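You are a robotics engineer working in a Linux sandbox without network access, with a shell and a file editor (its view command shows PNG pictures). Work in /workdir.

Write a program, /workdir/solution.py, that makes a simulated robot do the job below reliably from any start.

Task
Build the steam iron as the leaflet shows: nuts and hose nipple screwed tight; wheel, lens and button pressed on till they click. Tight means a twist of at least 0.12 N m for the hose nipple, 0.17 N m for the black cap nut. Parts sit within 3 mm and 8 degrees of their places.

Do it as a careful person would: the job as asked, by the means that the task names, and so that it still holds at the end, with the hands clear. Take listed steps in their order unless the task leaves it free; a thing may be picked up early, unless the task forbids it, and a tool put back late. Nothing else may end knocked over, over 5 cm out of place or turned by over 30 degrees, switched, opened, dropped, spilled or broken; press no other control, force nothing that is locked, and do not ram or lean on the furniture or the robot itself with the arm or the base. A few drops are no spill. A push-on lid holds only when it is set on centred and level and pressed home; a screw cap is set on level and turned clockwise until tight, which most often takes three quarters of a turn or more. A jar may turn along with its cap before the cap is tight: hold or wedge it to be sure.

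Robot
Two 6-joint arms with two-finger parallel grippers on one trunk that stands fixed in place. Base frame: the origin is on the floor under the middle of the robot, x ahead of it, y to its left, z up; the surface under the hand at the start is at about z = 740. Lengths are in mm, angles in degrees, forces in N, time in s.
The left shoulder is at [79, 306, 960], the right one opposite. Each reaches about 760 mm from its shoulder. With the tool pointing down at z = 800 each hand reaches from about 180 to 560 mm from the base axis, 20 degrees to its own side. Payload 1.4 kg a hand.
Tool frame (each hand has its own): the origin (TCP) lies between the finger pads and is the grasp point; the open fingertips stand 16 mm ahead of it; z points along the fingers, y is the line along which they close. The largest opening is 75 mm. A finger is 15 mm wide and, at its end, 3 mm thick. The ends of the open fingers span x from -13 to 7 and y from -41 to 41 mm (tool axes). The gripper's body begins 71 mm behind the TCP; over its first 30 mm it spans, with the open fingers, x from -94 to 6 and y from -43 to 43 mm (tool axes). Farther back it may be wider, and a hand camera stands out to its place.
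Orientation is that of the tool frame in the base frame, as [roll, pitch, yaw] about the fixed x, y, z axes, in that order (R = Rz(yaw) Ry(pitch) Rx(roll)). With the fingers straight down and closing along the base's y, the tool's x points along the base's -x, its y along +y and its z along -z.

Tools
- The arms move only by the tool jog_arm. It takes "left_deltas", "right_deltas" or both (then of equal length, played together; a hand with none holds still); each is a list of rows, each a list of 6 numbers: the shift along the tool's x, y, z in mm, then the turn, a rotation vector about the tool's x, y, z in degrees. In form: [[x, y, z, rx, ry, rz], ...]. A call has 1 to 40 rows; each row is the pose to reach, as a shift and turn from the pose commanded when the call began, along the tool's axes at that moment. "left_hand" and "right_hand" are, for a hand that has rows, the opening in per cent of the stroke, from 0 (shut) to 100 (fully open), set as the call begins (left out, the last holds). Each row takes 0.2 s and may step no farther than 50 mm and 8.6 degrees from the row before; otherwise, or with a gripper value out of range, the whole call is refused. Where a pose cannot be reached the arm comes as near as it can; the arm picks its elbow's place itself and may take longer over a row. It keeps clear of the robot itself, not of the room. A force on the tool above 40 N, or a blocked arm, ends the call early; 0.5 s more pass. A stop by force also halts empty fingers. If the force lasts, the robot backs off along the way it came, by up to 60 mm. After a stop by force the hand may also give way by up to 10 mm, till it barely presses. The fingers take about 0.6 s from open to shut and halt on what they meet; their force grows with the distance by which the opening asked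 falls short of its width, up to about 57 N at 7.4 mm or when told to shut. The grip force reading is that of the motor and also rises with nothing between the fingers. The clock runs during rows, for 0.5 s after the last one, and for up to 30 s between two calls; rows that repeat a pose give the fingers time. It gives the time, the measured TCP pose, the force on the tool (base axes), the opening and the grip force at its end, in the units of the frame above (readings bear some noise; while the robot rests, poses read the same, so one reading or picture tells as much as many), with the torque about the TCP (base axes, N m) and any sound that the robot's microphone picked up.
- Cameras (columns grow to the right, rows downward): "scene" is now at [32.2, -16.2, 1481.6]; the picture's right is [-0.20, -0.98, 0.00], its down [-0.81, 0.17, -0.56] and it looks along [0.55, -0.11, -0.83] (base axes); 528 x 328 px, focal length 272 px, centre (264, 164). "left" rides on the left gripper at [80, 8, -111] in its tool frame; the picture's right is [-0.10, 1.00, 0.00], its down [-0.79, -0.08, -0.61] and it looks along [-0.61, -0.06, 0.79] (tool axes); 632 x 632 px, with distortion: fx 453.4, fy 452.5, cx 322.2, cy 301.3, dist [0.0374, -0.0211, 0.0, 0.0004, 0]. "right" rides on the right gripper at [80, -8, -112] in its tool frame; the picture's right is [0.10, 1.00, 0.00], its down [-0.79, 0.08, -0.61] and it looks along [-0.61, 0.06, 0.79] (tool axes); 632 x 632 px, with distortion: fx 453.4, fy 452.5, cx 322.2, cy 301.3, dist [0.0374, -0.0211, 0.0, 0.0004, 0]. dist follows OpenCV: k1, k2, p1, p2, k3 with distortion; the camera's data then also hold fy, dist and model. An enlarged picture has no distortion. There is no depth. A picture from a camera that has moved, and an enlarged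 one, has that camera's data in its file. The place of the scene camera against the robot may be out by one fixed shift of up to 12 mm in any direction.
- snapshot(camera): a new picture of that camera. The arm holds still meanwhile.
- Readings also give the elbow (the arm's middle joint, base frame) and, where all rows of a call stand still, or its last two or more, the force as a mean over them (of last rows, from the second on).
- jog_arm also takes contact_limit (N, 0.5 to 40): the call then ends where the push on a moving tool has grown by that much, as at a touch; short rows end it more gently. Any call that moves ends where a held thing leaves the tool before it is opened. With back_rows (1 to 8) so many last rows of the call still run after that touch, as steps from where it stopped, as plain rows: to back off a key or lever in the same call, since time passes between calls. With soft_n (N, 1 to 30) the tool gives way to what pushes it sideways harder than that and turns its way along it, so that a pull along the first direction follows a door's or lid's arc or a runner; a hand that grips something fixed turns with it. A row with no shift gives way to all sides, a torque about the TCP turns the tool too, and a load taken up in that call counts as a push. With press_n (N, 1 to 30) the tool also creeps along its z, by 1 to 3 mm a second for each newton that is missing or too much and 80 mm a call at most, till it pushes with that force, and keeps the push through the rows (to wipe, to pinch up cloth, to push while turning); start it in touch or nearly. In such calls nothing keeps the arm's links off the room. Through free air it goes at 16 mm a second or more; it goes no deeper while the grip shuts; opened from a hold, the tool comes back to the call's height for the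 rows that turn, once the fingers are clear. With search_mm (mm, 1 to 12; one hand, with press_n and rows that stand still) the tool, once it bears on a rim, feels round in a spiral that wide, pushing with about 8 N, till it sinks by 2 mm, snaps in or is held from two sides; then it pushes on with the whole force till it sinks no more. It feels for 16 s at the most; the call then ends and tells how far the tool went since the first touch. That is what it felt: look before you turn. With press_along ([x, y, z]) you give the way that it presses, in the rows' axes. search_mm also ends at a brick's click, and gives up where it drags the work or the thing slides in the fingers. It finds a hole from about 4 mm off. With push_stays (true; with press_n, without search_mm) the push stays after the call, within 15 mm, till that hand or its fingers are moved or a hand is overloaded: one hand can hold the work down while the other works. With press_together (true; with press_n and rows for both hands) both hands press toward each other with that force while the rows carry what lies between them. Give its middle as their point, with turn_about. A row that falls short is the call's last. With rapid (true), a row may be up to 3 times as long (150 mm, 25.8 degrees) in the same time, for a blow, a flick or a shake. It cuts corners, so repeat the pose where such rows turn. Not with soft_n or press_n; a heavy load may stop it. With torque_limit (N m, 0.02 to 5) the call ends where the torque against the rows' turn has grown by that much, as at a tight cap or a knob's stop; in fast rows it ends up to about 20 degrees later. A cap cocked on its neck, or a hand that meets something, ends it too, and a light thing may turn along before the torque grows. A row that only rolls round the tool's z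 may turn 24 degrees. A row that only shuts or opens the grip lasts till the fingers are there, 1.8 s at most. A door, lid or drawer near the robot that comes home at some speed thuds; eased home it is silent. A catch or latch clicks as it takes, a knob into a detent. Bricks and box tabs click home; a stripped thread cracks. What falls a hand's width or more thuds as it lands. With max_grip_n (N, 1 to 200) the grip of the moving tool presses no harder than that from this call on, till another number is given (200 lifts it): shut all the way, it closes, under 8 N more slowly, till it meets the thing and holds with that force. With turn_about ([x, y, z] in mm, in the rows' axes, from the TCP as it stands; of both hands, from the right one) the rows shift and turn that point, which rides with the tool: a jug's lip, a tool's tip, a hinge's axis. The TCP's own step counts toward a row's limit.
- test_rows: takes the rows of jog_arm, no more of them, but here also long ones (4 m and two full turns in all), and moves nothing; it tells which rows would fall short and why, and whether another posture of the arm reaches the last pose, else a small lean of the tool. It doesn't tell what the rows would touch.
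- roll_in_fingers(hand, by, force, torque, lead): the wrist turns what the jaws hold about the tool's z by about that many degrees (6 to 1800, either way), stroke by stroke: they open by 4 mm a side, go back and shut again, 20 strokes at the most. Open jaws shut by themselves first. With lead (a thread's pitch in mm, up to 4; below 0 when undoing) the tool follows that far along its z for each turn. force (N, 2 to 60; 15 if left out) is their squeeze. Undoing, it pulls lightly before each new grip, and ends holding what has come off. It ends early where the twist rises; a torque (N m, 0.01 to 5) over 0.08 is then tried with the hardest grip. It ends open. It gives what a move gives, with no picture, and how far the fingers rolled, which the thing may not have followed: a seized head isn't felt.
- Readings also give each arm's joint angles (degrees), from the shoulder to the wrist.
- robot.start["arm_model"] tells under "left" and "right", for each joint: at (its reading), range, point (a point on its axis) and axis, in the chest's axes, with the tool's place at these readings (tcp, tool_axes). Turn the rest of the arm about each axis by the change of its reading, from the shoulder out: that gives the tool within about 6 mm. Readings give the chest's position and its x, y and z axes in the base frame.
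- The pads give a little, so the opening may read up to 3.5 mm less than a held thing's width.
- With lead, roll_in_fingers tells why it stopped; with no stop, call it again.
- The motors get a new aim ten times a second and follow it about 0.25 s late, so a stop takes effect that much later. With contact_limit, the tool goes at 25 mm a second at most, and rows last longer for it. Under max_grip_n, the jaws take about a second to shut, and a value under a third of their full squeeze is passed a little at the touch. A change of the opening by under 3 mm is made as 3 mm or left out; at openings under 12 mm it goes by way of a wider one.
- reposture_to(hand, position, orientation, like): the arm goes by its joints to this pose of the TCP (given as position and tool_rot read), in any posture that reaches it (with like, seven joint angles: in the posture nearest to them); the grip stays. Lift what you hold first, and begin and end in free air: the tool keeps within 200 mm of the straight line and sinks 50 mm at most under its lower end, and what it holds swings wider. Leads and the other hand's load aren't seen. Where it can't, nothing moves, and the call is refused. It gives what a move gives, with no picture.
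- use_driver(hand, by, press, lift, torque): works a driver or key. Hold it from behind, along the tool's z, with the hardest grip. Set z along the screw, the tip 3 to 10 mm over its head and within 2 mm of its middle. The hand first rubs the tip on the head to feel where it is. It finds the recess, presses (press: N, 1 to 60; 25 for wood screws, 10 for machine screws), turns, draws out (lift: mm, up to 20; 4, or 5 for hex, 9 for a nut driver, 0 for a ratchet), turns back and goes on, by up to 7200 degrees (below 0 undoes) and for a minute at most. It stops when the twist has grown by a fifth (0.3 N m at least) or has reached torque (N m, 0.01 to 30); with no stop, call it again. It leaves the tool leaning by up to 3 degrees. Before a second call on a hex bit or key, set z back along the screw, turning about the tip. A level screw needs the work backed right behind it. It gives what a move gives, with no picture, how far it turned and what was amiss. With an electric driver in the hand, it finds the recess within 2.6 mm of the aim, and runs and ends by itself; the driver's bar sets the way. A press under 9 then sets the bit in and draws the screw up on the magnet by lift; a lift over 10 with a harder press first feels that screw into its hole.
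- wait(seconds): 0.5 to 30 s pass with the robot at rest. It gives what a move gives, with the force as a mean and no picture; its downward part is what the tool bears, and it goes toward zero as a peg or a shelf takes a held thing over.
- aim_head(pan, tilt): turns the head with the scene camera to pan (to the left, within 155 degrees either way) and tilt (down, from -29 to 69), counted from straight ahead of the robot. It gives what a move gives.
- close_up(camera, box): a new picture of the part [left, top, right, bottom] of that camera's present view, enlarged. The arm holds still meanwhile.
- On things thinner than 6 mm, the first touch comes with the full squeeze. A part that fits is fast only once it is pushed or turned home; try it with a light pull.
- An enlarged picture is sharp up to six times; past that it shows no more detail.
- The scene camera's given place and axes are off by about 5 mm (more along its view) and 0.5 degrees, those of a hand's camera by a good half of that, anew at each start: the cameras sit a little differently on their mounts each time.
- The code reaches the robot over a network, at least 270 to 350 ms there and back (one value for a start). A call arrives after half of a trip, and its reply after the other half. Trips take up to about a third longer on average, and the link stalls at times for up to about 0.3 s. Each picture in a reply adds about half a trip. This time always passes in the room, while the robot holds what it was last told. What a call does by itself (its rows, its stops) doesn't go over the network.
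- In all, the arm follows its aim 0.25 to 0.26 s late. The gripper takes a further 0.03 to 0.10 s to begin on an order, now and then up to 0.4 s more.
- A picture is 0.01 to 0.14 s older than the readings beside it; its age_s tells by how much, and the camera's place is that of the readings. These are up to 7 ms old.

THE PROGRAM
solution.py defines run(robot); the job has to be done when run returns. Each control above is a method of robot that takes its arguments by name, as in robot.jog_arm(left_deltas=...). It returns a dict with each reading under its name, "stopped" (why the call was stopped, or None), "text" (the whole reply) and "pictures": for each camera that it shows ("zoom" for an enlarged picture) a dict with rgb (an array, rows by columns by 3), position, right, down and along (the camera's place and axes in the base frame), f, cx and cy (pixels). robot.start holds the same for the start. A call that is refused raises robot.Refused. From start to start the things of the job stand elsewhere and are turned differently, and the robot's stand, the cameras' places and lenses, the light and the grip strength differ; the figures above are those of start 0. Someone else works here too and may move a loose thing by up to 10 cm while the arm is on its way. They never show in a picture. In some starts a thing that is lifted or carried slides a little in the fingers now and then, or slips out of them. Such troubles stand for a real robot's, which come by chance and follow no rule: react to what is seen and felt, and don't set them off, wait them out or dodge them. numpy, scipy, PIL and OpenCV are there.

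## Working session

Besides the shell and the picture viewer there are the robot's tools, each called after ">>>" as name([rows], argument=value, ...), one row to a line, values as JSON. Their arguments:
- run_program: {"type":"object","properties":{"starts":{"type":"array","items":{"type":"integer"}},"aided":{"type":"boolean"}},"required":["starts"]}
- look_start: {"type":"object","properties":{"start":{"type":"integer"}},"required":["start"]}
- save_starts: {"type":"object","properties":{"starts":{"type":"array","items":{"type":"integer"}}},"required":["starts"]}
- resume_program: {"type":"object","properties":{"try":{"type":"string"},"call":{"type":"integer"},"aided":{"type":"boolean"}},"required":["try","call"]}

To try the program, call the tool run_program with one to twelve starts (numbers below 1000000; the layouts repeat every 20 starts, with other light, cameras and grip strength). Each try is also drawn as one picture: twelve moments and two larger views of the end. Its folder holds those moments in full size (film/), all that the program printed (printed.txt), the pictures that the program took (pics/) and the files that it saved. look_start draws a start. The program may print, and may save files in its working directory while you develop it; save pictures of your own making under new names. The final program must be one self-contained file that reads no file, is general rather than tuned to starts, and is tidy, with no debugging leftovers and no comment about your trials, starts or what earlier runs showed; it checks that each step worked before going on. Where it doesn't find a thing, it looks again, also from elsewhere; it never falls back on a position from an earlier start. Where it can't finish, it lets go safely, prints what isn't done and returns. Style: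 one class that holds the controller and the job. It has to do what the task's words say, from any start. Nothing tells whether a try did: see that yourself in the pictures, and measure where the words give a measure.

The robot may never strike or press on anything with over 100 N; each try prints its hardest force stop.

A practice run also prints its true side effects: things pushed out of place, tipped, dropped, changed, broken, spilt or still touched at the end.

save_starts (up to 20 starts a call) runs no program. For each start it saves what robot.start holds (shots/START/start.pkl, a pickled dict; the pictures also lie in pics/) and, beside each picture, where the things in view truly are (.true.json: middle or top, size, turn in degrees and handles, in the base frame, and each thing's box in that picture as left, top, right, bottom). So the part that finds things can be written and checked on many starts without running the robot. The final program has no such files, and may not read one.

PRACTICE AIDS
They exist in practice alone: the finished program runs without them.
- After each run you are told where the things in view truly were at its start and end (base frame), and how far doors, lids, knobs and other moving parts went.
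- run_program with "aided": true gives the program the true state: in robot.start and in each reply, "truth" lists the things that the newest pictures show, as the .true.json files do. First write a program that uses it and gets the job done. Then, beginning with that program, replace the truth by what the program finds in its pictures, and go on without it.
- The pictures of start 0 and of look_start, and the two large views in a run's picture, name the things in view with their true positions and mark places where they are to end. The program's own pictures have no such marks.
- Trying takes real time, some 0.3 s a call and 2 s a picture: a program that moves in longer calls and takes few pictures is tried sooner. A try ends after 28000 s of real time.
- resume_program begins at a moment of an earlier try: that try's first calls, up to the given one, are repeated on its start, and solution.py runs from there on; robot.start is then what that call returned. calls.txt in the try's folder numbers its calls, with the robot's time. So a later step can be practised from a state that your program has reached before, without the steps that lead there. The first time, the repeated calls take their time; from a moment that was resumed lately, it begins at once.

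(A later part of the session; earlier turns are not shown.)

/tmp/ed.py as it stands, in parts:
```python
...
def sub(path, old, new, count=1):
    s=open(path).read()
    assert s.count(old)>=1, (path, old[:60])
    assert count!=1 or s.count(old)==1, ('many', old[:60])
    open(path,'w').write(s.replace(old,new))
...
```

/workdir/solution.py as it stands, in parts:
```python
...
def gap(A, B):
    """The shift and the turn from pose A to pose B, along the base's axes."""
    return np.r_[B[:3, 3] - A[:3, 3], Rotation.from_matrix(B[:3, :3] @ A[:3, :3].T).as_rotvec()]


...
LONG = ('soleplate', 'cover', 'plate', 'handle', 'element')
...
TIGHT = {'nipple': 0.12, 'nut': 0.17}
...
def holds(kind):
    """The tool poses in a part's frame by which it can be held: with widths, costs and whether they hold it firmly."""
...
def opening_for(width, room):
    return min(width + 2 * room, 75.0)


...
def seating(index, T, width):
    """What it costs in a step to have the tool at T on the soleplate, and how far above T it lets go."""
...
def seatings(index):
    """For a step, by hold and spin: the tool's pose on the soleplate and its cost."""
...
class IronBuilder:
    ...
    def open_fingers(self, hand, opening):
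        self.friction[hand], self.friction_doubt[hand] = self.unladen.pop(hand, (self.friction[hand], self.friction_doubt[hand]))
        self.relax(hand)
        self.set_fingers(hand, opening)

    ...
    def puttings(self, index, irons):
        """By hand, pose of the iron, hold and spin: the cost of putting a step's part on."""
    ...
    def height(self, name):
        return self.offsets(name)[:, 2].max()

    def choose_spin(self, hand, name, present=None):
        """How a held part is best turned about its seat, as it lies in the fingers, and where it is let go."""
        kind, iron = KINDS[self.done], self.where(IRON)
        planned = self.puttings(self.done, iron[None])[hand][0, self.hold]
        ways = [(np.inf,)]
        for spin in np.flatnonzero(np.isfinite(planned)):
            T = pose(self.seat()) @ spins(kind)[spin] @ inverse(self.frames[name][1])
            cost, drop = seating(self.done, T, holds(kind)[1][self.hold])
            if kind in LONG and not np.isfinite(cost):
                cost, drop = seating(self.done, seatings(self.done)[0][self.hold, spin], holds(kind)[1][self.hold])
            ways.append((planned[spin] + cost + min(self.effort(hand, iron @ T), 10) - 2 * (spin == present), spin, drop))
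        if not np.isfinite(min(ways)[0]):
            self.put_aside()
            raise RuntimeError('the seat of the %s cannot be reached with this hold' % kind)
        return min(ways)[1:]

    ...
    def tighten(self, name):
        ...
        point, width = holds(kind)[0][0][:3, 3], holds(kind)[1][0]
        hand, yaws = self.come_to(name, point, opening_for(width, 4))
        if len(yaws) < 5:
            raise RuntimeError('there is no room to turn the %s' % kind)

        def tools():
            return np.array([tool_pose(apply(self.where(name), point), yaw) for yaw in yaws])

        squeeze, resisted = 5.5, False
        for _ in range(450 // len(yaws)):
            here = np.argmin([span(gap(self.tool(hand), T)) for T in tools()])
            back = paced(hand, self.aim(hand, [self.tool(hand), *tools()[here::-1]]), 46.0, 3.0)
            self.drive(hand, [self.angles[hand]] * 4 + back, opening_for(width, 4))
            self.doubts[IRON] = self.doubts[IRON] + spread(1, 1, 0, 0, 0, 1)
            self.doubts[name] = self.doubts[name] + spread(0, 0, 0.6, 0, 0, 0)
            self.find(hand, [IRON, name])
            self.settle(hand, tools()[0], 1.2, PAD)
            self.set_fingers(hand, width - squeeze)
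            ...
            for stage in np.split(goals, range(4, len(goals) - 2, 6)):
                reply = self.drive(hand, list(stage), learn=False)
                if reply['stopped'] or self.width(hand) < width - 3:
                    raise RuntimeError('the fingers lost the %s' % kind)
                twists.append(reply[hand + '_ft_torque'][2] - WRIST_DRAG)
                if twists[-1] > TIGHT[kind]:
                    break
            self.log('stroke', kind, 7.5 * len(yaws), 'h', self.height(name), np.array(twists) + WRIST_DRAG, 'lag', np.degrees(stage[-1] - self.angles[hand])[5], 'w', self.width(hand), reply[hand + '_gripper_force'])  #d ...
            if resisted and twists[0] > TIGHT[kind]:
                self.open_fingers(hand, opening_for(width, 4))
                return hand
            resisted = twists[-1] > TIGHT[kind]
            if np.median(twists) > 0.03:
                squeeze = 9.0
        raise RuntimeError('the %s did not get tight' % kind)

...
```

```bash
cd /workdir; cat src/f_survey.py src/g_rescue.py
```

```text
# ----------------------------------------------------------------------------- finding the parts from above

MAP_X, MAP_Y = (150.0, 900.0), (-720.0, 720.0)
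LONG = ('soleplate', 'cover', 'plate', 'handle', 'element')

# Ranges of log(red / green), log(blue / green) and log brightness, counted from those of the bench.
COLOURS = {
    'table': ((-0.06, 0.06), (-0.06, 0.08), (-1.0, 0.5)),
    'tray': ((-0.15, 0.06), (0.25, 0.6), (-0.7, 0.6)),
    'steel': ((0.14, 0.28), (0.03, 0.18), (-0.4, 0.9)),
    'white': ((0.12, 0.32), (-0.02, 0.17), (0.5, 2.0)),
    'dark': ((0.12, 0.3), (0.05, 0.24), (-3.0, -0.3)),
    'black': ((-0.08, 0.26), (0.08, 0.45), (-3.0, -0.8)),
    'red': ((1.05, 3.0), (-0.4, 0.5), (-1.5, 0.6)),
    'brown': ((0.55, 1.0), (-0.16, 0.12), (-1.0, 0.2)),
    'copper': ((0.52, 0.8), (-0.4, -0.12), (-0.6, 0.7)),
    'cork': ((0.4, 0.54), (-0.42, -0.22), (-0.3, 0.7)),
    'yellow': ((0.3, 0.6), (-3.5, -1.1), (-0.35, 0.8)),
    'brass': ((0.15, 0.75), (-3.0, -0.5), (-2.0, -0.4)),
    'green': ((-0.8, -0.3), (-0.5, -0.12), (-1.3, 0.3)),
}


def spots(xs, ys, z):
    return cuboid(xs, ys, (z,))


def halo(r, height):
    """Points beside a round part that is seen from the side of -x."""
    points = circle(r + 3.5, 0, 12)
    points[points[:, 0] > 1, 2] = height
    return np.vstack([points, spots((0,), (-r - 3.5, r + 3.5), height / 2)])


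def hull_halo(z):
    return raised(hull_outline(-127, 96, 101, (23, 36, 47, 55, 60, 63, 64, 64, 63, 61, 25)), z)


# Where each part shows which colour; the first colour is the one that is sought.
SWATCHES = {
    'soleplate': {'steel': np.vstack([spots((-25, 0, 25, 50, 80), (-44, 44), 13), spots((-102, -90, 83), (0,), 13),
                                      spots((-70,), (-26, 26), 13)]), 'ground': hull_halo(6)},
    'cover': {'dark': spots((-60, -25, 20, 35, 60, 72), (-14, 14), 45), 'ground': hull_halo(20),
              'steel': np.vstack([spots((-45, -20), (-32, 32), 35), spots((5, 25, 45), (40,), 35), spots((-97, -90), (0,), 35)])},
    'plate': {'dark': np.vstack([spots((-53, -26, 0, 26, 53), (-21, 21), 8), spots((20, 26, 32), (0,), 8)]),
              'ground': np.vstack([spots((-50, 0, 50), (-33, 33), 4), spots((-64, 64), (-20, 20), 4), spots((0, FUSE_X), (0,), 6)])},
    'handle': {'cork': spots((-81, -60, -30, 0, 30, 62), (-8, 8), 22),
               'ground': np.vstack([spots((-70, -10, 50), (-24, 24), 11), spots((-96, 78), (-8, 8), 11)])},
    'element': {'copper': np.vstack([spots((-40, -10, 20, 45), (-28, 28), 6), spots((-62,), (-19, 19), 6), [(-70, 0, 6)]]),
                'white': spots((68,), (-29, -10, 10, 29), 19), 'ground': spots((-30, 0, 30), (-40, -15, 15, 40), 2)},
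    'thermostat': {'green': np.array([(-12, 0, 12), (-9, 8, 12), (-9, -8, 12), (-8, 0, 19), (0, 9, 19), (0, -9, 19)]),
                   'ground': halo(12.5, 19)},
    'wheel': {'steel': circle(6, 14, 6), 'dark': circle(12.5, 14, 8), 'ground': halo(15.5, 13)},
    'post': {'black': cuboid((-7,), (-4, 4), (6, 18, 30, 39)), 'dark': circle(6, 45, 6), 'ground': halo(8.5, 45)},
    'nut': {'dark': np.vstack([circle(7, 18, 6), [(0, 0, 18)]]), 'black': spots((-10,), (-4, 4), 7), 'ground': halo(11.2, 16)},
    'nipple': {'brass': np.vstack([circle(7.5, 12, 6), [(-10, 0, 6), (-5, 0, 18)]]), 'ground': halo(10.2, 29)},
    'spacer': {'white': circle(5.8, 15.5, 8), 'ground': halo(8, 15.5)},
    'lens': {'yellow': circle(3.5, 13, 6), 'ground': halo(7, 12)},
    'button': {'red': circle(4, 13, 6), 'ground': halo(7.7, 12)},
    'fuse': {'brown': cuboid((-5.3,), (-2, 2), (8, 12)), 'steel': circle(2, 21, 4), 'ground': halo(6, 21)},
    'washer': {'steel': circle(6.5, 2.6, 10), 'ground': circle(14, 0, 12)},
}


def camera_pose(picture):
    u, _, v = np.linalg.svd(np.c_[picture['right'], picture['down'], picture['along']])
    return pose(picture['position'], u @ v)


def map_points(rows, columns, z=TRAY_FLOOR):
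    return np.stack(np.broadcast_arrays(MAP_X[1] - rows, MAP_Y[1] - columns, z), -1)


def table_map(pictures, camera):
    """Joins a camera's pictures to a view straight down, a pixel to a mm at the trays' floor, and gives its camera."""
    eye = camera[:3, 3]
    floor = map_points(*np.mgrid[:MAP_X[1] - MAP_X[0], :MAP_Y[1] - MAP_Y[0]])
    total, weights = np.zeros(floor.shape, np.float32), np.full(floor.shape[:2], 1e-6, np.float32)
    for picture in pictures:
        local = apply(inverse(camera), floor)
        uv = local[..., :2] / local[..., 2:].clip(1) * picture['f'] + [picture['cx'] - 0.5, picture['cy'] - 0.5]
        weight = np.minimum(uv, picture['rgb'].shape[1::-1] - uv - 1).min(2).clip(0, 30)
        total += weight[..., None] * sample(np.asarray(picture['rgb'], np.float32), uv)
        weights += weight
    picture = {'rgb': total / weights[..., None], 'f': eye[2] - TRAY_FLOOR, 'cx': MAP_Y[1] - eye[1] + 0.5,
               'cy': MAP_X[1] - eye[0] + 0.5}
    return dict(make_view(picture, 'map'), seen=weights > 3), pose(eye, np.array([[0, -1, 0], [-1, 0, 0], [0, 0, -1.0]]))


def colour_maps(image):
    """How well each pixel fits each colour, from 0 to 1."""
    logs = np.log(image + 4)
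    tone = np.dstack([logs[..., 0] - logs[..., 1], logs[..., 2] - logs[..., 1], logs.mean(2)])
    tone -= np.median(tone[(tone[..., 0] < -0.1) & (tone[..., 1] < tone[..., 0] + 0.33) & (tone[..., 2] > 3)], 0)

    def match(ranges):
        miss = [np.maximum(np.maximum(low - tone[..., k], tone[..., k] - high), 0) / soft
                for k, ((low, high), soft) in enumerate(zip(ranges, (0.04, 0.05, 0.12)))]
        return np.exp(-sum(m * m for m in miss))

    def smooth(values):
        return cv2.GaussianBlur(cv2.resize(values, None, fx=0.1, fy=0.1, interpolation=cv2.INTER_AREA), (0, 0), 2.5)

    ground = np.maximum(match(COLOURS['table']), match(COLOURS['tray']))
    tone[..., 2] -= cv2.resize(smooth(ground * (tone[..., 2] - 0.05)) / (smooth(ground) + 0.02), ground.shape[::-1])
    maps = {name: match(ranges) for name, ranges in COLOURS.items()}
    return dict(maps, ground=np.maximum(maps['table'], maps['tray']))


def likely_poses(view, camera, colours, kind, z, allowed, count):
    """The best poses, with their scores, at which a part's swatches lie on their colours."""
    swatches = SWATCHES[kind]
    key, points = next(iter(swatches.items()))
    stride, size = (4, 41) if kind in LONG else (1, 7)
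    near = cv2.blur(colours[key] * allowed, (size * (2 if kind == 'element' else 1),) * 2) > 0.08
    rows, columns = (stride * k for k in np.nonzero((near & allowed)[::stride, ::stride]))
    if not len(rows):
        return []
    eye = camera[:3, 3]
    places = eye + (map_points(rows, columns) - eye) * (eye[2] - z - points[0, 2]) / (eye[2] - TRAY_FLOOR)
    places[:, 2] = z
    away = np.arctan2(places[:, 1] - eye[1], places[:, 0] - eye[0])
    yaws = [np.full(len(places), a) for a in np.radians(np.arange(0, 360, 6))] if kind in LONG else [away]
    scores = np.ones((len(yaws), len(places)))
    for score, yaw in zip(scores, yaws):
        for colour, points in swatches.items():
            keep = np.flatnonzero(score > 0.15)
            turned = np.exp(1j * yaw[keep])[:, None] * (points[:, 0] + 1j * points[:, 1])
            world = places[keep, None] + np.stack(np.broadcast_arrays(turned.real, turned.imag, points[:, 2]), -1)
            uv = project(view, camera, world)[0].round().astype(int).clip(0, np.array(allowed.shape[::-1]) - 1)
            score[keep] *= 0.05 + 0.95 * colours[colour][uv[..., 1], uv[..., 0]].mean(1)
    found = []
    while len(found) < count and scores.max() > 0.15:
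        k, i = np.unravel_index(scores.argmax(), scores.shape)
        found.append((scores[k, i], level(places[i], yaws[k][i])))
        alike = np.abs(wrap(np.array(yaws) - yaws[k][i])) < 1.0
        scores[alike & (np.linalg.norm(places - places[i], axis=1) < (40 if kind in LONG else 15))] = 0
    return found


def refined(view, camera, kind, T, score, fitted):
    """Fits a part, with what is fitted to it, to the map; gives the score with the edges' say, and the pose."""
    frames = {'map': (None, camera), kind: (None, T), **{name: (kind, place) for name, place in fitted.items()}}
    shapes = {name: SHAPES[kind_of(name)] for name in [kind, *fitted]}
    sights, doubt = [(view, name) for name in shapes], spread(5, 5, 0, 0, 0, 4) if kind in LONG else spread(3, 3, 0, 0, 0, 0)
    frames, support, _ = fit(frames, shapes, sights, {kind: doubt}, [(view, list(shapes))])
    shares, counts = np.transpose(support)
    return score * (shares @ counts) / max(counts.sum(), 1), frames[kind][1]


def lies_on(mask, points):
    rows, columns = (np.array([MAP_X[1], MAP_Y[1]]) - points[:, :2]).astype(int).T
    return 0 <= min(rows.min(), columns.min()) and rows.max() < len(mask) and columns.max() < mask.shape[1] and mask[rows, columns].all()


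def paint(mask, view, camera, T, shape, value, corner=0):
    """Sets the pixels that a body takes up, in a mask that begins at a corner of the view."""
    for corners in shape['hulls']:
        uv = project(view, camera, apply(T, corners))[0] - corner
        cv2.fillConvexPoly(mask, cv2.convexHull(uv.clip(-9999, 9999).round().astype(np.int32)), value)


def blobs(mask, closing, least):
    """The outlines of the large patches of a mask."""
    mask = cv2.morphologyEx(mask.astype(np.uint8), cv2.MORPH_OPEN, np.ones((3, 3), np.uint8))
    mask = cv2.morphologyEx(mask, cv2.MORPH_CLOSE, np.ones((closing, closing), np.uint8))
    outlines = cv2.findContours(mask, cv2.RETR_EXTERNAL, cv2.CHAIN_APPROX_NONE)[0]
    return [outline[:, 0] for outline in outlines if cv2.contourArea(outline) > least]


TRAY = make_shape(hulls=[cuboid((s * 152, s * 160), (-133, 133), (0, 16)) for s in (1, -1)]
                  + [cuboid((-160, 160), (s * 125, s * 133), (0, 16)) for s in (1, -1)])
RIB_HEIGHT = 8.0
RIB = make_shape(hulls=[cuboid((-12, 12), (-4, 4), (-RIB_HEIGHT, 0))])
LEAFLET = make_shape(hulls=[np.vstack([spots((0, 193), (-215, 215), 0), spots((96,), (-215, 215), 266)])])


def find_trays(colours, eye):
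    """The trays' poses, with x along their longer side."""
    poses = []
    for outline in blobs(colours['tray'] > 0.6, 5, 35000):
        corners = map_points(*cv2.boxPoints(cv2.minAreaRect(outline)).T[::-1])
        corners = eye + (corners - eye) * (eye[2] - TRAY_RIM + 4) / (eye[2] - TRAY_FLOOR)
        side = max(corners[1] - corners[0], corners[2] - corners[1], key=np.linalg.norm)
        poses.append(level([*corners.mean(0)[:2], TABLE], np.arctan2(side[1], side[0])))
    return poses


def near_edge(outline):
    """The middle and the direction, away from the robot, of a patch's straight edge on the robot's side."""
    lowest = np.zeros(outline[:, 0].max() + 1)
    np.maximum.at(lowest, outline[:, 0], outline[:, 1])
    points = map_points(lowest, np.arange(len(lowest)))[lowest > 0]
    points = max((points[np.abs((points - a) @ np.cross(UP, unit(b - a))) < 4] for a, b in itertools.combinations(points[::25], 2)), key=len)
    slope, x = np.polyfit(points[:, 1], points[:, 0], 1)
    middle = np.mean(points[[0, -1], 1])
    return level((x + slope * middle, middle, TABLE), -np.arctan(slope))


# ----------------------------------------------------------------------------- parts that have fallen

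# The parts that are the same upside down.
REVERSIBLE = ('plate', 'fuse', 'spacer', 'post', 'washer')
# Where a long part can be pinched, however it lies: the point, axes whose y the fingers close along, width and cost.
PINCHES = {
    'element': [((68, y, z), turn(2, np.pi / 2), 15.8, cost) for y in (-21, 0, 21) for z, cost in ((17.5, 0), (21, 4))]
    + [((68, 0, z), np.eye(3), 66, cost) for z, cost in ((11, 0), (20.5, 4))],
    'plate': [((x, 0, 8), np.eye(3), 51.7, 0) for x in range(-48, 49, 16)] + [((0, y, 8), np.eye(3), 14, 5) for y in (-19, 19)],
    'cover': [((x, 0, 44), np.eye(3), 37.7, 0) for x in range(-50, 51, 25)],
    'handle': [((x, 0, z), turn(0, roll), width, cost) for x in range(-50, 31, 20)
               for z, roll, width, cost in ((12, 0, 27.8, 0), (12, np.pi / 2, 22, 0), (20, 0, 27.8, 4))],
}


def tints_of(kind):
    """The colours that a part may show in some light."""
    tints = set(SWATCHES[kind]) - {'ground'}
    return tints.union(*(pair for pair in ({'steel', 'white'}, {'dark', 'black'}) if pair & tints))


def middle_of(shape):
    return (shape['skin'].min(0) + shape['skin'].max(0)) / 2


def radius_of(shape):
    return np.linalg.norm(shape['skin'] - middle_of(shape), axis=1).max()


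def lying(shape, R, point):
    """The pose of a shape that is turned by R and rests on a floor, with its middle over a point of that."""
    return pose([*(point - R @ middle_of(shape))[:2], point[2] - (shape['skin'] @ R[2]).min()], R)


def attitudes(kind, yaws):
    """The turns with which a part may have come to lie, and whether it then lies on a flat floor."""
    if kind in LONG:
        leans = [(turn(0, roll) @ turn(1, pitch), roll == pitch == 0)
                 for roll in np.radians((0, -12, 12, -25, 25)) for pitch in np.radians((0, -11, 11))]
        leans += [(turn(0, roll), False) for roll in np.radians((90, 270) if kind in REVERSIBLE else (90, 180, 270))]
        return [(turn(2, yaw) @ R, flat) for R, flat in leans for yaw in yaws]
    half = kind in REVERSIBLE
    leans = [(0, 360, True), (90, 15, True), (0, 360, False), (30, 60, False), (65, 45, False)]
    leans += [] if half else [(180, 360, True), (150, 90, False), (115, 60, False)]
    return [(turn(2, np.radians(yaw)) @ turn(1, np.radians(lean)), flat) for lean, step, flat in leans
            for yaw in range(0, 180 if half and lean == 90 else 360, step)]


def resting_doubt(T, flat):
    """The covariance, in its own axes, of a part that lies on a flat floor or leans on something."""
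    back = block_diag(T[:3, :3].T, T[:3, :3].T)
    return back @ (spread(4, 4, 0.1, 0.05, 0.05, 5) if flat else spread(6, 6, 8, 7, 7, 6)) @ back.T


def support_along(world, eye, target):
    """The height of the first solid that a ray meets on its way down to a target on the floor."""
    for z in np.arange(STUD_TOP, 0, -3) + target[2]:
        if distance(world['solids'], (eye + (target - eye) * (eye[2] - z) / (eye[2] - target[2]))[None], 1) < 0:
            return z
    return target[2]


def covering_poses(view, camera, evidence, kind, pixel, floor):
    """The poses of a part near a pixel of a map, by how well its silhouette covers the evidence: score, pose, flat."""
    shape, eye, found = SHAPES[kind], camera[:3, 3], []
    half, reach = int(1.5 * radius_of(shape)) + 6, int(0.5 * radius_of(shape)) + 3
    window = cv2.getRectSubPix(evidence, (2 * (half + reach) + 1,) * 2, tuple(map(float, pixel)))

    def at(R, uv):
        height = apply(lying(shape, R, UP * floor), middle_of(shape))[2]
        point = eye + (map_points(uv[1], uv[0]) - eye) * (eye[2] - height) / (eye[2] - TRAY_FLOOR)
        return lying(shape, R, np.r_[point[:2], floor])

    for R, flat in attitudes(kind, np.radians(range(0, 360, 10))):
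        mask = np.zeros((2 * half + 1,) * 2, np.float32)
        paint(mask, view, camera, at(R, pixel), shape, 1, pixel - half)
        rim = cv2.dilate(mask, np.ones((9, 9), np.uint8)) - mask
        _, score, _, shift = cv2.minMaxLoc(cv2.matchTemplate(window, mask / mask.sum() - rim / rim.sum(), cv2.TM_CCORR))
        found.append((score, at(R, pixel + shift - reach), flat))
    return sorted(found, key=lambda guess: -guess[0])


def peaks(evidence, radius, count):
    """The pixels about which the evidence is densest."""
    dense, found = cv2.GaussianBlur(evidence, (0, 0), radius / 2.5), []
    for _ in range(count):
        pixel = cv2.minMaxLoc(dense)[3]
        found.append(np.array(pixel))
        cv2.circle(dense, pixel, int(1.2 * radius) + 8, 0, -1)
    return found


@functools.lru_cache(None)
def clutches(kind):
    """The tool poses in a part's frame by which it can be picked up from any side, with widths and costs."""
    pinches = PINCHES.get(kind)
    if pinches is None:
        skin = SHAPES[kind]['skin']
        radii = np.hypot(skin[:, 0], skin[:, 1])
        widest = skin[radii > radii.max() - 0.5, 2]
        pinches = [((0, 0, (widest.min() + widest.max()) / 2), turn(2, yaw), 2 * radii.max(), 0)
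                   for yaw in np.radians(range(0, 180, 15))]
        pinches += [(middle_of(SHAPES[kind]), turn(0, np.pi / 2), np.ptp(skin[:, 2]), 0)] * (kind != 'washer')
    skews = np.radians((0, -12, 12, -24, 24) if kind in LONG else (0,))
    found = [(pose(point, R @ turn(1, angle) @ turn(2, flip) @ turn(0, skew)) @ pose(UP * width / 2 * abs(skew) - PAD),
              width, cost + 20 * skew ** 2) for point, R, width, cost in pinches
             for angle in np.radians(range(0, 360, 6)) for flip in (0, np.pi) for skew in skews]
    return [np.array(column) for column in zip(*found)]


def releases(kind, grip, width):
    """The poses over a floor at z = 0 in which a held part can be let go: with costs and whether it then stands."""
    shape, gripper = SHAPES[kind], gripper_shape(round(opening_for(width, 4)), FLARE)['skin']
    axis, lean = unit(np.cross(UP, grip[:3, 2])), np.pi - lean_of(grip)
    reach = np.abs(shape['skin'] @ np.cross(axis, UP)).max()
    tipping = np.arctan2(reach, middle_of(shape)[2])
    options = [(share * 0.7 * tipping, 6 * share ** 2, True) for share in (0, 0.33, 0.67, 1)] * bool(kind in LONG or abs(grip[2, 1]) < 0.5)
    if kind not in LONG or kind == 'handle' and abs(axis[0]) > 0.9:
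        options += [(np.radians(90 + over), 20 + (over / 8) ** 2, False) for over in (0, 8, 16) + (30, 38) * (kind in LONG)]
    for angle, cost, stands in options:
        T = lying(shape, Rotation.from_rotvec(axis * angle).as_matrix(), np.zeros(3))
        heights = apply(T @ grip, gripper)[:, 2]
        rise = max(0, 1.5 - heights.min(), 6.5 - heights[gripper[:, 2] < -30].min())
        if rise < 8 and (angle <= lean or not stands):
            yield lifted(T, rise), cost + rise / 3 + (lean - angle) ** 2, stands
```

```bash
cd /workdir; sed -n 278,426p src/h_robot.py
```

```text
    def tray_under(self, point):
        for shape, T in self.fixtures:
            if shape is TRAY and (np.abs(apply(inverse(T), point)[:2]) < (160, 133)).all():
                return T
        return None

    def floor(self, point):
        return TABLE if self.tray_under(point) is None else TRAY_FLOOR

    def find_mount(self, hand):
        """Places a hand's camera on its tool by the fingers that it sees."""
        picture, camera = self.robot.start['pictures'][hand], hand + ' camera'
        frames = {hand: (None, np.eye(4)), camera: (hand, inverse(self.read(hand)) @ camera_pose(picture))}
        view = make_view(picture, camera)
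        self.frames.update(fit(frames, {hand: finger_outline(self.width(hand))}, [(view, hand)],
                               {camera: spread(3, 3, 3, 0.3, 0.3, 0.3)}, [(view, [hand])])[0])

    def snapshot(self, camera):
        picture = self.call('snapshot', camera=camera)['pictures'][camera]
        self.views[camera] = make_view(picture, camera + ' camera')
        return picture

    def enlarge(self, camera, point, zoom):
        """A close-up about a point."""
        view, size = self.views[camera], self.views[camera]['size']
        corner = (project(view, self.where(view['frame']), point)[0] - size / zoom / 2).clip(0, size - size / zoom)
        return make_view(self.close_up(camera, corner, size / zoom), view['frame'])

    def close_up(self, camera, corner, size):
        return self.call('close_up', camera=camera, box=np.r_[corner, corner + size].round(1).tolist())['pictures']['zoom']

    def in_view(self, view, name):
        uv, local = project(view, self.where(view['frame']), apply(self.where(name), self.shapes[name]['skin']))
        inside = (uv > 0).all(1) & (uv < view['size']).all(1) & (local[:, 2] > 40) & (local[:, 2] < 1000)
        return inside.mean() > 0.1

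    def error_slopes(self, hand):
        """How the tool moves, along its own axes, with each part of the readings' error."""
        back = self.tool(hand)[:3, :3].T
        return block_diag(back, back) @ slopes(lambda error: self.tool(hand, error), self.error[hand])

    def leeway(self, name):
        """How far a body may have been pushed, or have slid in the fingers."""
        parent, T = self.frames[name]
        if parent in SIDE:
            return carried_doubt(inverse(T), spread(3, 0.3, 3, 1, 6, 1))
        yaw = 4 * (kind_of(name) in LONG)
        return spread(1, 1, 4, 1, 1, yaw / 4) if parent else spread(6, 6, 0, 0, 0, yaw)

    def drift(self, name):
        """How far a frame may get from where it was seen, by the next look."""
        if name == 'scene camera':
            return spread(0.6, 0.6, 0.6, 0.05, 0.05, 0.05)
        long, parent = kind_of(name) in LONG, self.frames[name][0]
        if parent is None:
            return spread(0.6, 0.6, 0, 0, 0, 0.3 * long)
        return spread(0.2, 0.2, 0.05, 0.03, 0.03, 0.15 * long) if parent == IRON else spread(0.2, 0.2, 0.2, 0.15, 0.3, 0.15)

    def look(self, hand, wanted, spot=None, zoom=3.0):
        """Fits the hand and all that it sees to new pictures, and tells whether the wanted bodies were found.

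        A spot is also seen enlarged: from the hand, from the head, and from the other hand if that is a witness.
        """
        self.frames.update({arm: (None, self.tool(arm)) for arm in SIDE})
        error, doubt, G = self.error[hand], self.error_doubt[hand], self.error_slopes(hand)
        doubt[:6, :6] += NEARBY / 12
        self.snapshot(hand)
        views, arms = [self.views[hand]], [hand]
        if spot is not None:
            arms += self.watching - {hand}
            views += [self.enlarge(arm, spot, zoom) for arm in arms] + [self.enlarge('scene', spot, 6)]
        priors = {arm: self.error_slopes(arm) @ self.error_doubt[arm] @ self.error_slopes(arm).T for arm in arms}
        shapes = {**self.shapes, **{arm: gripper_shape(round(self.width(arm))) for arm in SIDE}}
        sights = [(view, name) for view in views for name in self.shapes
                  if self.frames[name][0] in (None, IRON, hand) and self.in_view(view, name)]
        searches = []
        for view in views:
            names = sorted((name for seen_in, name in sights if seen_in is view), key=lambda name: -len(shapes[name]['skin']))
            searches += [(view, [name for name in names if self.frames[name][0] != hand])]
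            searches += [(view, [name]) for name in names if view is views[0] and self.frames[name][0] != IRON
                         or self.frames[name][0] == hand and kind_of(name) in LONG]
        trusting = [(view, names) for view, names in searches if names != self.carried(hand)]
        moving = {frame for view, name in sights for frame in lineage(self.frames, name) + [view['frame']]}
        results, own = [], self.loose() + [IRON] * (wanted == [IRON])
        for shifted, sought in (((), searches), ((), trusting), (wanted, searches))[::1 if self.carried(hand) else 2]:
            free = {name: self.doubts[name] + (self.leeway(name) if name in shifted else 0)
                    for name in sorted(moving & set(self.doubts))}
            frames, support, doubts = fit(self.frames, shapes, sights, {**priors, **free}, sought)
            shares = [share_found(frames, sights, support, name, hand + ' camera' if name in own else None) for name in wanted]
            self.note(hand, frames, shapes, sights, support, shares)  #dev
            results.append((min(shares) - 0.03 * bool(shifted), frames, doubts))
            if min(shares) > 0.6:
                break
        share, frames, doubts = max(results, key=lambda result: result[0])
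        if share > 0.43:
            aside = set(self.loose()) - set(wanted)
            self.frames.update({name: frame for name, frame in frames.items() if name not in aside})
            gain = doubt @ G.T @ np.linalg.inv(priors[hand])
            doubt -= gain @ (priors[hand] - doubts[hand]) @ gain.T
            for _ in range(3):
                error += gain @ pose_twist(inverse(self.tool(hand)) @ frames[hand][1])
            self.doubts.update({name: left + self.drift(name) for name, left in doubts.items() if name not in {*SIDE, *aside}})
        return share > 0.43

    def find(self, hand, wanted, spot=None, zoom=3.0):
        closer = apply(self.where(wanted[-1]), self.shapes[wanted[-1]]['skin'].mean(0)), 1.8 if kind_of(wanted[-1]) in LONG else 3.0
        if not (self.look(hand, wanted, spot, zoom) or spot is None and self.look(hand, wanted, *closer)):
            raise RuntimeError('the %s is not seen where it was' % ' or the '.join(map(kind_of, wanted)))

    def viewpoints(self, hand, point, distance, tilts, aside=0):
        """The tool poses that point at a point from a distance, or so far aside of it, the easiest first."""
        tools = np.array([tool_pose(point, yaw, tilt) @ pose((aside, 0, -distance))
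                          for yaw in np.radians(range(0, 360, 10)) for tilt in np.radians(tilts)])
        efforts, world = self.effort(hand, tools) + np.abs(self.aim(hand, tools)[:, 4:]).sum(1) / 4, self.world()
        return [tools[k] for k in np.argsort(efforts)
                if np.isfinite(efforts[k]) and clearance(gripper_shape(75), tools[k], world, 30) >= 30]

    def call_witness(self, hand):
        """Has the other hand watch the iron from the side, while this one works over it."""
        other, = set(SIDE) - {hand}
        centre, gripper = apply(self.where(IRON), (0, 0, STEPS[self.done][2] - 20)), gripper_shape(75)
        busy = solid_world([(gripper, self.tool(hand)), (WORKROOM, self.where(IRON))])
        head_ray = unit((centre - self.where('scene camera')[:3, 3])[:2])

        def cost(T):
            eye = apply(T, self.frames[other + ' camera'][1][:3, 3])
            hidden = blocked(gripper, apply(inverse(self.tool(hand)), eye), apply(inverse(self.tool(hand)), [centre]), 10)
            return self.effort(other, T) + 2 * abs(T[:2, 2] @ head_ray) + 2 * T[2, 2] ** 2 + 5 * hidden[0]

        tools = [T for distance in (240, 290) for T in self.viewpoints(other, centre, distance, (40, 52))
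                 if (T[1, 3] - centre[1]) * SIDE[other] > 100 and clearance(gripper, T, busy, 45) >= 45]
        if tools and other not in self.watching:
            self.log('witness', min(tools, key=cost)[:3, 2:].T, np.degrees(self.aim(other, min(tools, key=cost))))  #dev
            self.follow(other, *self.route(other, min(tools, key=cost)), opening=75)
            self.renew_nearby(other)
            if self.look(other, [IRON], centre, 1.8):
                self.watching.add(other)

    def head_map(self):
        """A map of the table within the arms' reach, from enlarged head pictures."""
        for hand in sorted(set(SIDE) - self.parked):
            self.park(hand)
        self.call('aim_head', pan=0, tilt=58)
        head, size = camera_pose(self.snapshot('scene')), self.views['scene']['size']
        self.frames['scene camera'], self.doubts['scene camera'] = (None, head), spread(7, 7, 7, 0.5, 0.5, 0.5)
        uv = project(self.views['scene'], head, spots((190, 850), (-680, 680), TRAY_FLOOR))[0]
        low, high, tile = uv.min(0).clip(0), uv.max(0).clip(None, size), size / 4
        counts = np.ceil((high - low) / (tile - 3)).astype(int)
```

```bash
cd /workdir; rm -rf src_v7; cp -r src src_v7; cat /tmp/ed.py | head -20
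cat > /tmp/e1.py <<'EOF'
import sys; sys.path.insert(0,'/tmp')
from ed import *
sub(H, "        squeeze, resisted = 5.5, False\n", "        squeeze, resisted = 5.5, 0\n")
sub(H, """            if resisted and twists[0] > TIGHT[kind]:
                self.open_fingers(hand, opening_for(width, 4))
                return hand
            resisted = twists[-1] > TIGHT[kind]
""", """            resisted = resisted + 1 if twists[-1] > TIGHT[kind] else 0
            if resisted > 1 and len(twists) == 1 or resisted > 3 and self.height(name) < 3.5:
                self.open_fingers(hand, opening_for(width, 4))
                return hand
""")
sub(H, """            cost, drop = seating(self.done, T, holds(kind)[1][self.hold])
            if kind in LONG and not np.isfinite(cost):
                cost, drop = seating(self.done, seatings(self.done)[0][self.hold, spin], holds(kind)[1][self.hold])
""", """            meant, (cost, drop) = seatings(self.done)[0][self.hold, spin], seating(self.done, T, width)
            slid, turned = np.linalg.norm(gap(meant, T).reshape(2, 3), axis=1)
            if not np.isfinite(cost) and (kind in LONG or slid < 3 and turned < np.radians(5)):
                cost, drop = seating(self.done, meant, width)
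                cost += 4
""")
sub(H, """        planned = self.puttings(self.done, iron[None])[hand][0, self.hold]
        ways = [(np.inf,)]
""", """        planned, width = self.puttings(self.done, iron[None])[hand][0, self.hold], holds(kind)[1][self.hold]
        ways = [(np.inf,)]
""")
EOF
python3 /tmp/e1.py; ./mk.sh final; awk 'length>120' solution.py | wc -l; awk 'length>130' solution.py | wc -l; python3 -m pyflakes solution.py 2>&1 | head; grep -n "prepare\|def begin" src/z_dev.py; ./mk.sh
```

```text
import re
def sub(path, old, new, count=1):
    s=open(path).read()
    assert s.count(old)>=1, (path, old[:60])
    assert count!=1 or s.count(old)==1, ('many', old[:60])
    open(path,'w').write(s.replace(old,new))
def between(path, start, end, new):
    s=open(path).read(); i=s.index(start); j=s.index(end,i) if end else len(s)
    open(path,'w').write(s[:i]+new+s[j:])
H='/workdir/src/h_robot.py'; G='/workdir/src/g_plan.py'; Z='/workdir/src/z_dev.py'; F='/workdir/src/f_survey.py'; V='/workdir/src/c_vision.py'; A='/workdir/src/a_geom.py'
2326 solution.py
80
17
python3.13: No module named pyflakes
108:        self.prepare()
156:    def prepare(self):
158:            return super().prepare()
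170:    def begin(self):
2541 solution.py
```

```bash
cd /workdir; for f in src/[a-y]_*.py; do grep -v '#dev$' $f | awk -v f=$f 'length>120{print f": "$0}'; done | cut -c5- 
```

```text
b_shapes.py:             'solids': solids, 'hulls': list(hulls), 'skin': skin[np.unique(np.round(skin / 3), axis=0, return_index=True)[1]], 'margin': 0.6}
b_shapes.py:     return dict(joined, margin=margin, **{key: [x for s in shapes for x in s[key]] for key in ('cones', 'solids', 'hulls')})
c_vision.py:     f, centre = np.array([picture['f'], picture.get('fy', picture['f'])]), np.array([picture['cx'], picture['cy']]) - 0.5
c_vision.py:         maps = cv2.initUndistortRectifyMap(lens, np.asarray(picture['dist'], float), None, lens, image.shape[1::-1], cv2.CV_32FC2)
c_vision.py:     return {'frame': frame, 'image': image, 'gx': gx, 'gy': gy, 'floor': max(3.0 * noise, 0.8), 'f': f, 'centre': centre,
c_vision.py:         near = np.flatnonzero(~hidden & (np.linalg.norm(eye + along[:, None] * rays - centre, axis=1) < radius + margin))
d_gripper.py:         outer = [(6.5, s * (width / 2 + y), z) for y, z in ((22.2, -48), (14.7, -30), (7.2, -12), (5.1, 0), (2.5, 14.5))]
d_gripper.py:         inner = [(x, s * width / 2, z) for x, z in ((6.5, 14.5), (-4.5, 15.5), (-14, 6), (-22, -5), (-30, -18), (-39, -32))]
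d_gripper.py:     hulls += [cuboid((-94, 6.5), (-width / 2 - 10, width / 2 + 10), (-63, -75)), cuboid((-94, 6.5), (-44, 44), (-71, -101)),
d_gripper.py:     hulls = [corners + np.sign(corners - corners.mean(0)) * flare * np.clip(-corners[:, 2:], 0, 110) for corners in hulls]
e_parts.py:     pad = mirrored([(-40.5 - 21.3 * np.cos(a), 21.3 * np.sin(a)) for a in np.linspace(0, np.pi / 2, 5)] + [(57.9, 21.3)])
e_parts.py:     sides = [((s * 11, s * 57.35), (-25.85, 25.85)) for s in (1, -1)] + [((-57.35, 57.35), (s * 12, s * 25.85)) for s in (1, -1)]
e_parts.py:     'fuse': lathe([(5.9, 0.6), (5.9, 4), (5.7, 4), (5.7, 16.8), (5.9, 16.8), (5.9, 19.7), (5, 20.9)], creases=(0, 1, 4, 5, 6)),
f_survey.py:               'steel': np.vstack([spots((-45, -20), (-32, 32), 35), spots((5, 25, 45), (40,), 35), spots((-97, -90), (0,), 35)])},
f_survey.py:               'ground': np.vstack([spots((-50, 0, 50), (-33, 33), 4), spots((-64, 64), (-20, 20), 4), spots((0, FUSE_X), (0,), 6)])},
f_survey.py:     'element': {'copper': np.vstack([spots((-40, -10, 20, 45), (-28, 28), 6), spots((-62,), (-19, 19), 6), [(-70, 0, 6)]]),
f_survey.py:     'nut': {'dark': np.vstack([circle(7, 18, 6), [(0, 0, 18)]]), 'black': spots((-10,), (-4, 4), 7), 'ground': halo(11.2, 16)},
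f_survey.py:     return dict(make_view(picture, 'map'), seen=weights > 3), pose(eye, np.array([[0, -1, 0], [-1, 0, 0], [0, 0, -1.0]]))
f_survey.py:     sights, doubt = [(view, name) for name in shapes], spread(5, 5, 0, 0, 0, 4) if kind in LONG else spread(3, 3, 0, 0, 0, 0)
f_survey.py:     return 0 <= min(rows.min(), columns.min()) and rows.max() < len(mask) and columns.max() < mask.shape[1] and mask[rows, columns].all()
f_survey.py:     points = max((points[np.abs((points - a) @ np.cross(UP, unit(b - a))) < 4] for a, b in itertools.combinations(points[::25], 2)), key=len)
g_plan.py: GUIDES = {'fuse': 'plate', 'thermostat': 'plate', 'wheel': 'thermostat', 'lens': 'cover', 'nipple': 'cover', 'button': 'handle'}
g_plan.py:     'cover': [((x, 0, 37.5), (0, 180), 37.7) for x in (-25, 0, 25)] + [((*STUB, 46.5), (-78, -64, -50, 102, 116, 130), 7.7),
g_plan.py:                                                                      ((LENS_X, 0, 46.3), (-104, -90, -76, 76, 90, 104), 8)],
g_plan.py:             best = min(best, (drop / 12 + crowding(lifted(T, drop), opening_for(width, 3), built_before(index), 0), drop))
g_plan.py:     costs = [[seating(index, T, width)[0] if able else np.inf for T in row] for row, width, able in zip(tools, widths, firm)]
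g_rescue.py:     'plate': [((x, 0, 8), np.eye(3), 51.7, 0) for x in range(-48, 49, 16)] + [((0, y, 8), np.eye(3), 14, 5) for y in (-19, 19)],
g_rescue.py:     options = [(share * 0.7 * tipping, 6 * share ** 2, True) for share in (0, 0.33, 0.67, 1)] * bool(kind in LONG or abs(grip[2, 1]) < 0.5)
g_rescue.py:         options += [(np.radians(90 + over), 20 + (over / 8) ** 2, False) for over in (0, 8, 16) + (30, 38) * (kind in LONG)]
h_robot.py:             for k in np.flatnonzero(np.abs(reached - goals[max(len(goals) - 4, 0)] if len(goals) > 3 else reached - start) > np.radians(0.5)):
h_robot.py:             goals += paced(hand, path.clip(JOINT_LOW - 0.03, JOINT_HIGH + 0.03), speed, last if leg is legs[-1] else 8.0)
h_robot.py:                 step[chosen] = np.linalg.solve(J[:, chosen].T @ J[:, chosen] + 300 * np.eye(chosen.sum()), miss @ J[:, chosen])
h_robot.py:         up, down = ([self.aloft(hand, T, z) for z in np.linspace(T[2, 3], max(height, T[2, 3]), 20)] for T in (start, goal))
h_robot.py:         self.friction[hand], self.friction_doubt[hand] = self.unladen.pop(hand, (self.friction[hand], self.friction_doubt[hand]))
h_robot.py:         return self.call('close_up', camera=camera, box=np.r_[corner, corner + size].round(1).tolist())['pictures']['zoom']
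h_robot.py:         return spread(0.2, 0.2, 0.05, 0.03, 0.03, 0.15 * long) if parent == IRON else spread(0.2, 0.2, 0.2, 0.15, 0.3, 0.15)
h_robot.py:             names = sorted((name for seen_in, name in sights if seen_in is view), key=lambda name: -len(shapes[name]['skin']))
h_robot.py:             shares = [share_found(frames, sights, support, name, hand + ' camera' if name in own else None) for name in wanted]
h_robot.py:             self.doubts.update({name: left + self.drift(name) for name, left in doubts.items() if name not in {*SIDE, *aside}})
h_robot.py:         closer = apply(self.where(wanted[-1]), self.shapes[wanted[-1]]['skin'].mean(0)), 1.8 if kind_of(wanted[-1]) in LONG else 3.0
h_robot.py:             hidden = blocked(gripper, apply(inverse(self.tool(hand)), eye), apply(inverse(self.tool(hand)), [centre]), 10)
h_robot.py:             found = sorted((refined(view, camera, kind, T, score, {}) for score, T in guesses), key=lambda found: -found[0])
h_robot.py:         """Seeks the iron on a map, by the large parts that it bears and where it stood last; tells whether it was found."""
h_robot.py:         marks = {kind_of(name): T for name, T in fitted.items() if kind_of(name) in ('cover', 'handle')} or {IRON: np.eye(4)}
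h_robot.py:         places = [self.trouble_at, *(self.where(name)[:3, 3] for name in self.assembly()[:1]), apply(self.edge, (230, 0, 0))]
h_robot.py:             for T in self.viewpoints(hand, point, distance + extra, (-13, 0, 13, 24, 35), (distance + extra) / 2 - 24)[:60]:
h_robot.py:                 hidden, slant = blocked(world, eye, point + circle(10, 6, 6), 0).mean(), max(unit(eye - point)[2] ** -2, 1.25)
h_robot.py:                 ways.append((self.effort(hand, T) + extra / 40 + 2 * (hand in self.parked) + 12 * hidden + 4 * slant, hand, T))
h_robot.py:             fits = [fit({**self.frames, name: (None, T)}, {**self.shapes, hand: gripper_shape(75)}, [(view, name) for view in views],
h_robot.py:                         {hand: prior, name: resting_doubt(T, flat)}, [(view, [name]) for view in views]) for T, flat in guesses]
h_robot.py:             scores += [0.04 * flat + 0.04 * (T[2, 2] > 0.85) - 0.04 * (T[2, 2] < -0.85 and kind in LONG) for T, flat in guesses]
h_robot.py:             loose = sorted((name for name in names if self.frames[name][0] is None), key=lambda name: self.where(name)[0, 3])
h_robot.py:                     self.examine(name, [(lying(self.shapes[name], R, floor), flat) for R, flat in attitudes(kind, [yaw_of(T)])])
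h_robot.py:         tools, world, fixtures = self.where(name) @ spins(kind_of(name)) @ grips[:, None], self.world(), self.world(self.shapes)
h_robot.py:             result[hand][:, able] = np.where(body > 180, costs[able], np.inf) + self.effort(hand, low) + self.effort(hand, high)
h_robot.py:         places = np.array([now] + [T for T in places if apply(inverse(self.edge) @ T, SHAPES[IRON]['skin'])[:, 0].min() > -8
h_robot.py:         return min((total.min(), hand, *np.unravel_index(total.argmin(), total.shape)) for hand, total in totals.items())
h_robot.py:         places = [T for T in places if lies_on(self.bare, apply(T, shape['skin'][::5])) and clearance(shape, T, world, 22) >= 22
h_robot.py:         putting = putting or {hand: cost[0].min(1) for hand, cost in self.puttings(index, self.where(IRON)[None]).items()}
h_robot.py:             totals = arrival.min((1, 2)) + onward.min((1, 2)) + np.linalg.norm(places[:, 0, :2, 3] - now[:2, 3], axis=1) / 300
h_robot.py:                     (hold, spin), _ = both = [np.unravel_index(cost[k].argmin(), cost[k].shape) for cost in (arrival, onward)]
h_robot.py:         far += np.min([np.abs(np.linalg.norm((places[:, :3, 3] - arm_base(hand))[:, :2], axis=1) - 400) for hand in SIDE], 0) / 100
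h_robot.py:                 again = places @ tool_pose(apply(T, middle_of(self.shapes[name])), np.arctan2(-T[1, 2], -T[0, 2]), np.radians(42)) @ pose(-PAD)
h_robot.py:                 totals = cost + extra + far + self.effort(hand, places @ T @ grip) + self.effort(hand, lifted(places @ T @ grip, 50))
h_robot.py:                 total += sum(crowding(tool, opening_for(width, 6), world, self.floor(T[:3, 3]) - 4) for tool in [T @ grip] + again)
h_robot.py:             return back if clearance(gripper_shape(round(width) + 11), back, self.world(), 12) >= 12 else over(T, rise + margin)
h_robot.py:                     cost += rise / 3 + 8 * tool[2, 1] ** 2 + (np.pi - lean_of(tool)) ** 2 + np.linalg.norm(grip[:2, 3]) / 25 * (kind in LONG)
h_robot.py:                     ways += [(cost + efforts[hand], hand, inverse(T) @ tool, width) for hand in SIDE if cost + efforts[hand] < np.inf]
h_robot.py:             T = level(self.where(name)[:3, 3] + shift + UP * height, inward) @ pose(R=turn(1, -np.radians(pitch))) @ pose((-LOOP_X, 0, 0))
h_robot.py:         draws = [turn(2, inward + angle)[:, 0] * length for angle in np.radians(range(-30, 31, 10)) for length in range(10, 81, 4)]
h_robot.py:         draws = [draw for draw in draws if all(clearance(self.shapes[name], pose(share * draw) @ self.where(name), world, 2) >= 2
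h_robot.py:         draw = min(draws, key=lambda draw: np.linalg.norm(self.where(name)[:3, 3] + draw - arm_base(hand)), default=None)
h_robot.py:             for share, turning in itertools.product((1, 0.75, 0.5, 0.3), (swing, swing - np.copysign(2 * np.pi, swing))):
h_robot.py:                         ways.append((costs.min() + 14 * (1 - share) + abs(turning) + lift / 25, hand, costs.argmin(), lift, path))
h_robot.py:             ways.append((planned[spin] + cost + min(self.effort(hand, iron @ T), 10) - 2 * (spin == present), spin, drop))
h_robot.py:             return self.where(IRON) @ pose(self.seat() + (*shift, height)) @ spins(kind)[spin] @ inverse(self.frames[name][1])
h_robot.py:             if ending in ('snap', 'push') and np.linalg.norm(self.offsets(name)[0, :2]) < 1 and self.height(name) < way_in + 2:
h_robot.py:         doubt = spread(0.6, 0.6, 0.7 if STEPS[self.done][3] in ('lay', 'slide') else 1.5, 0.2, 0.2, 0.6 * (kind_of(name) in LONG))
h_robot.py:                     self.hold, way = None, self.choose_release(name, [(0, hand, inverse(self.frames[name][1]), self.width(hand))])
h_robot.py:         for action in (self.free_hands, self.put_aside, *(functools.partial(self.park, hand) for hand in sorted(set(SIDE) - self.parked))):
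```

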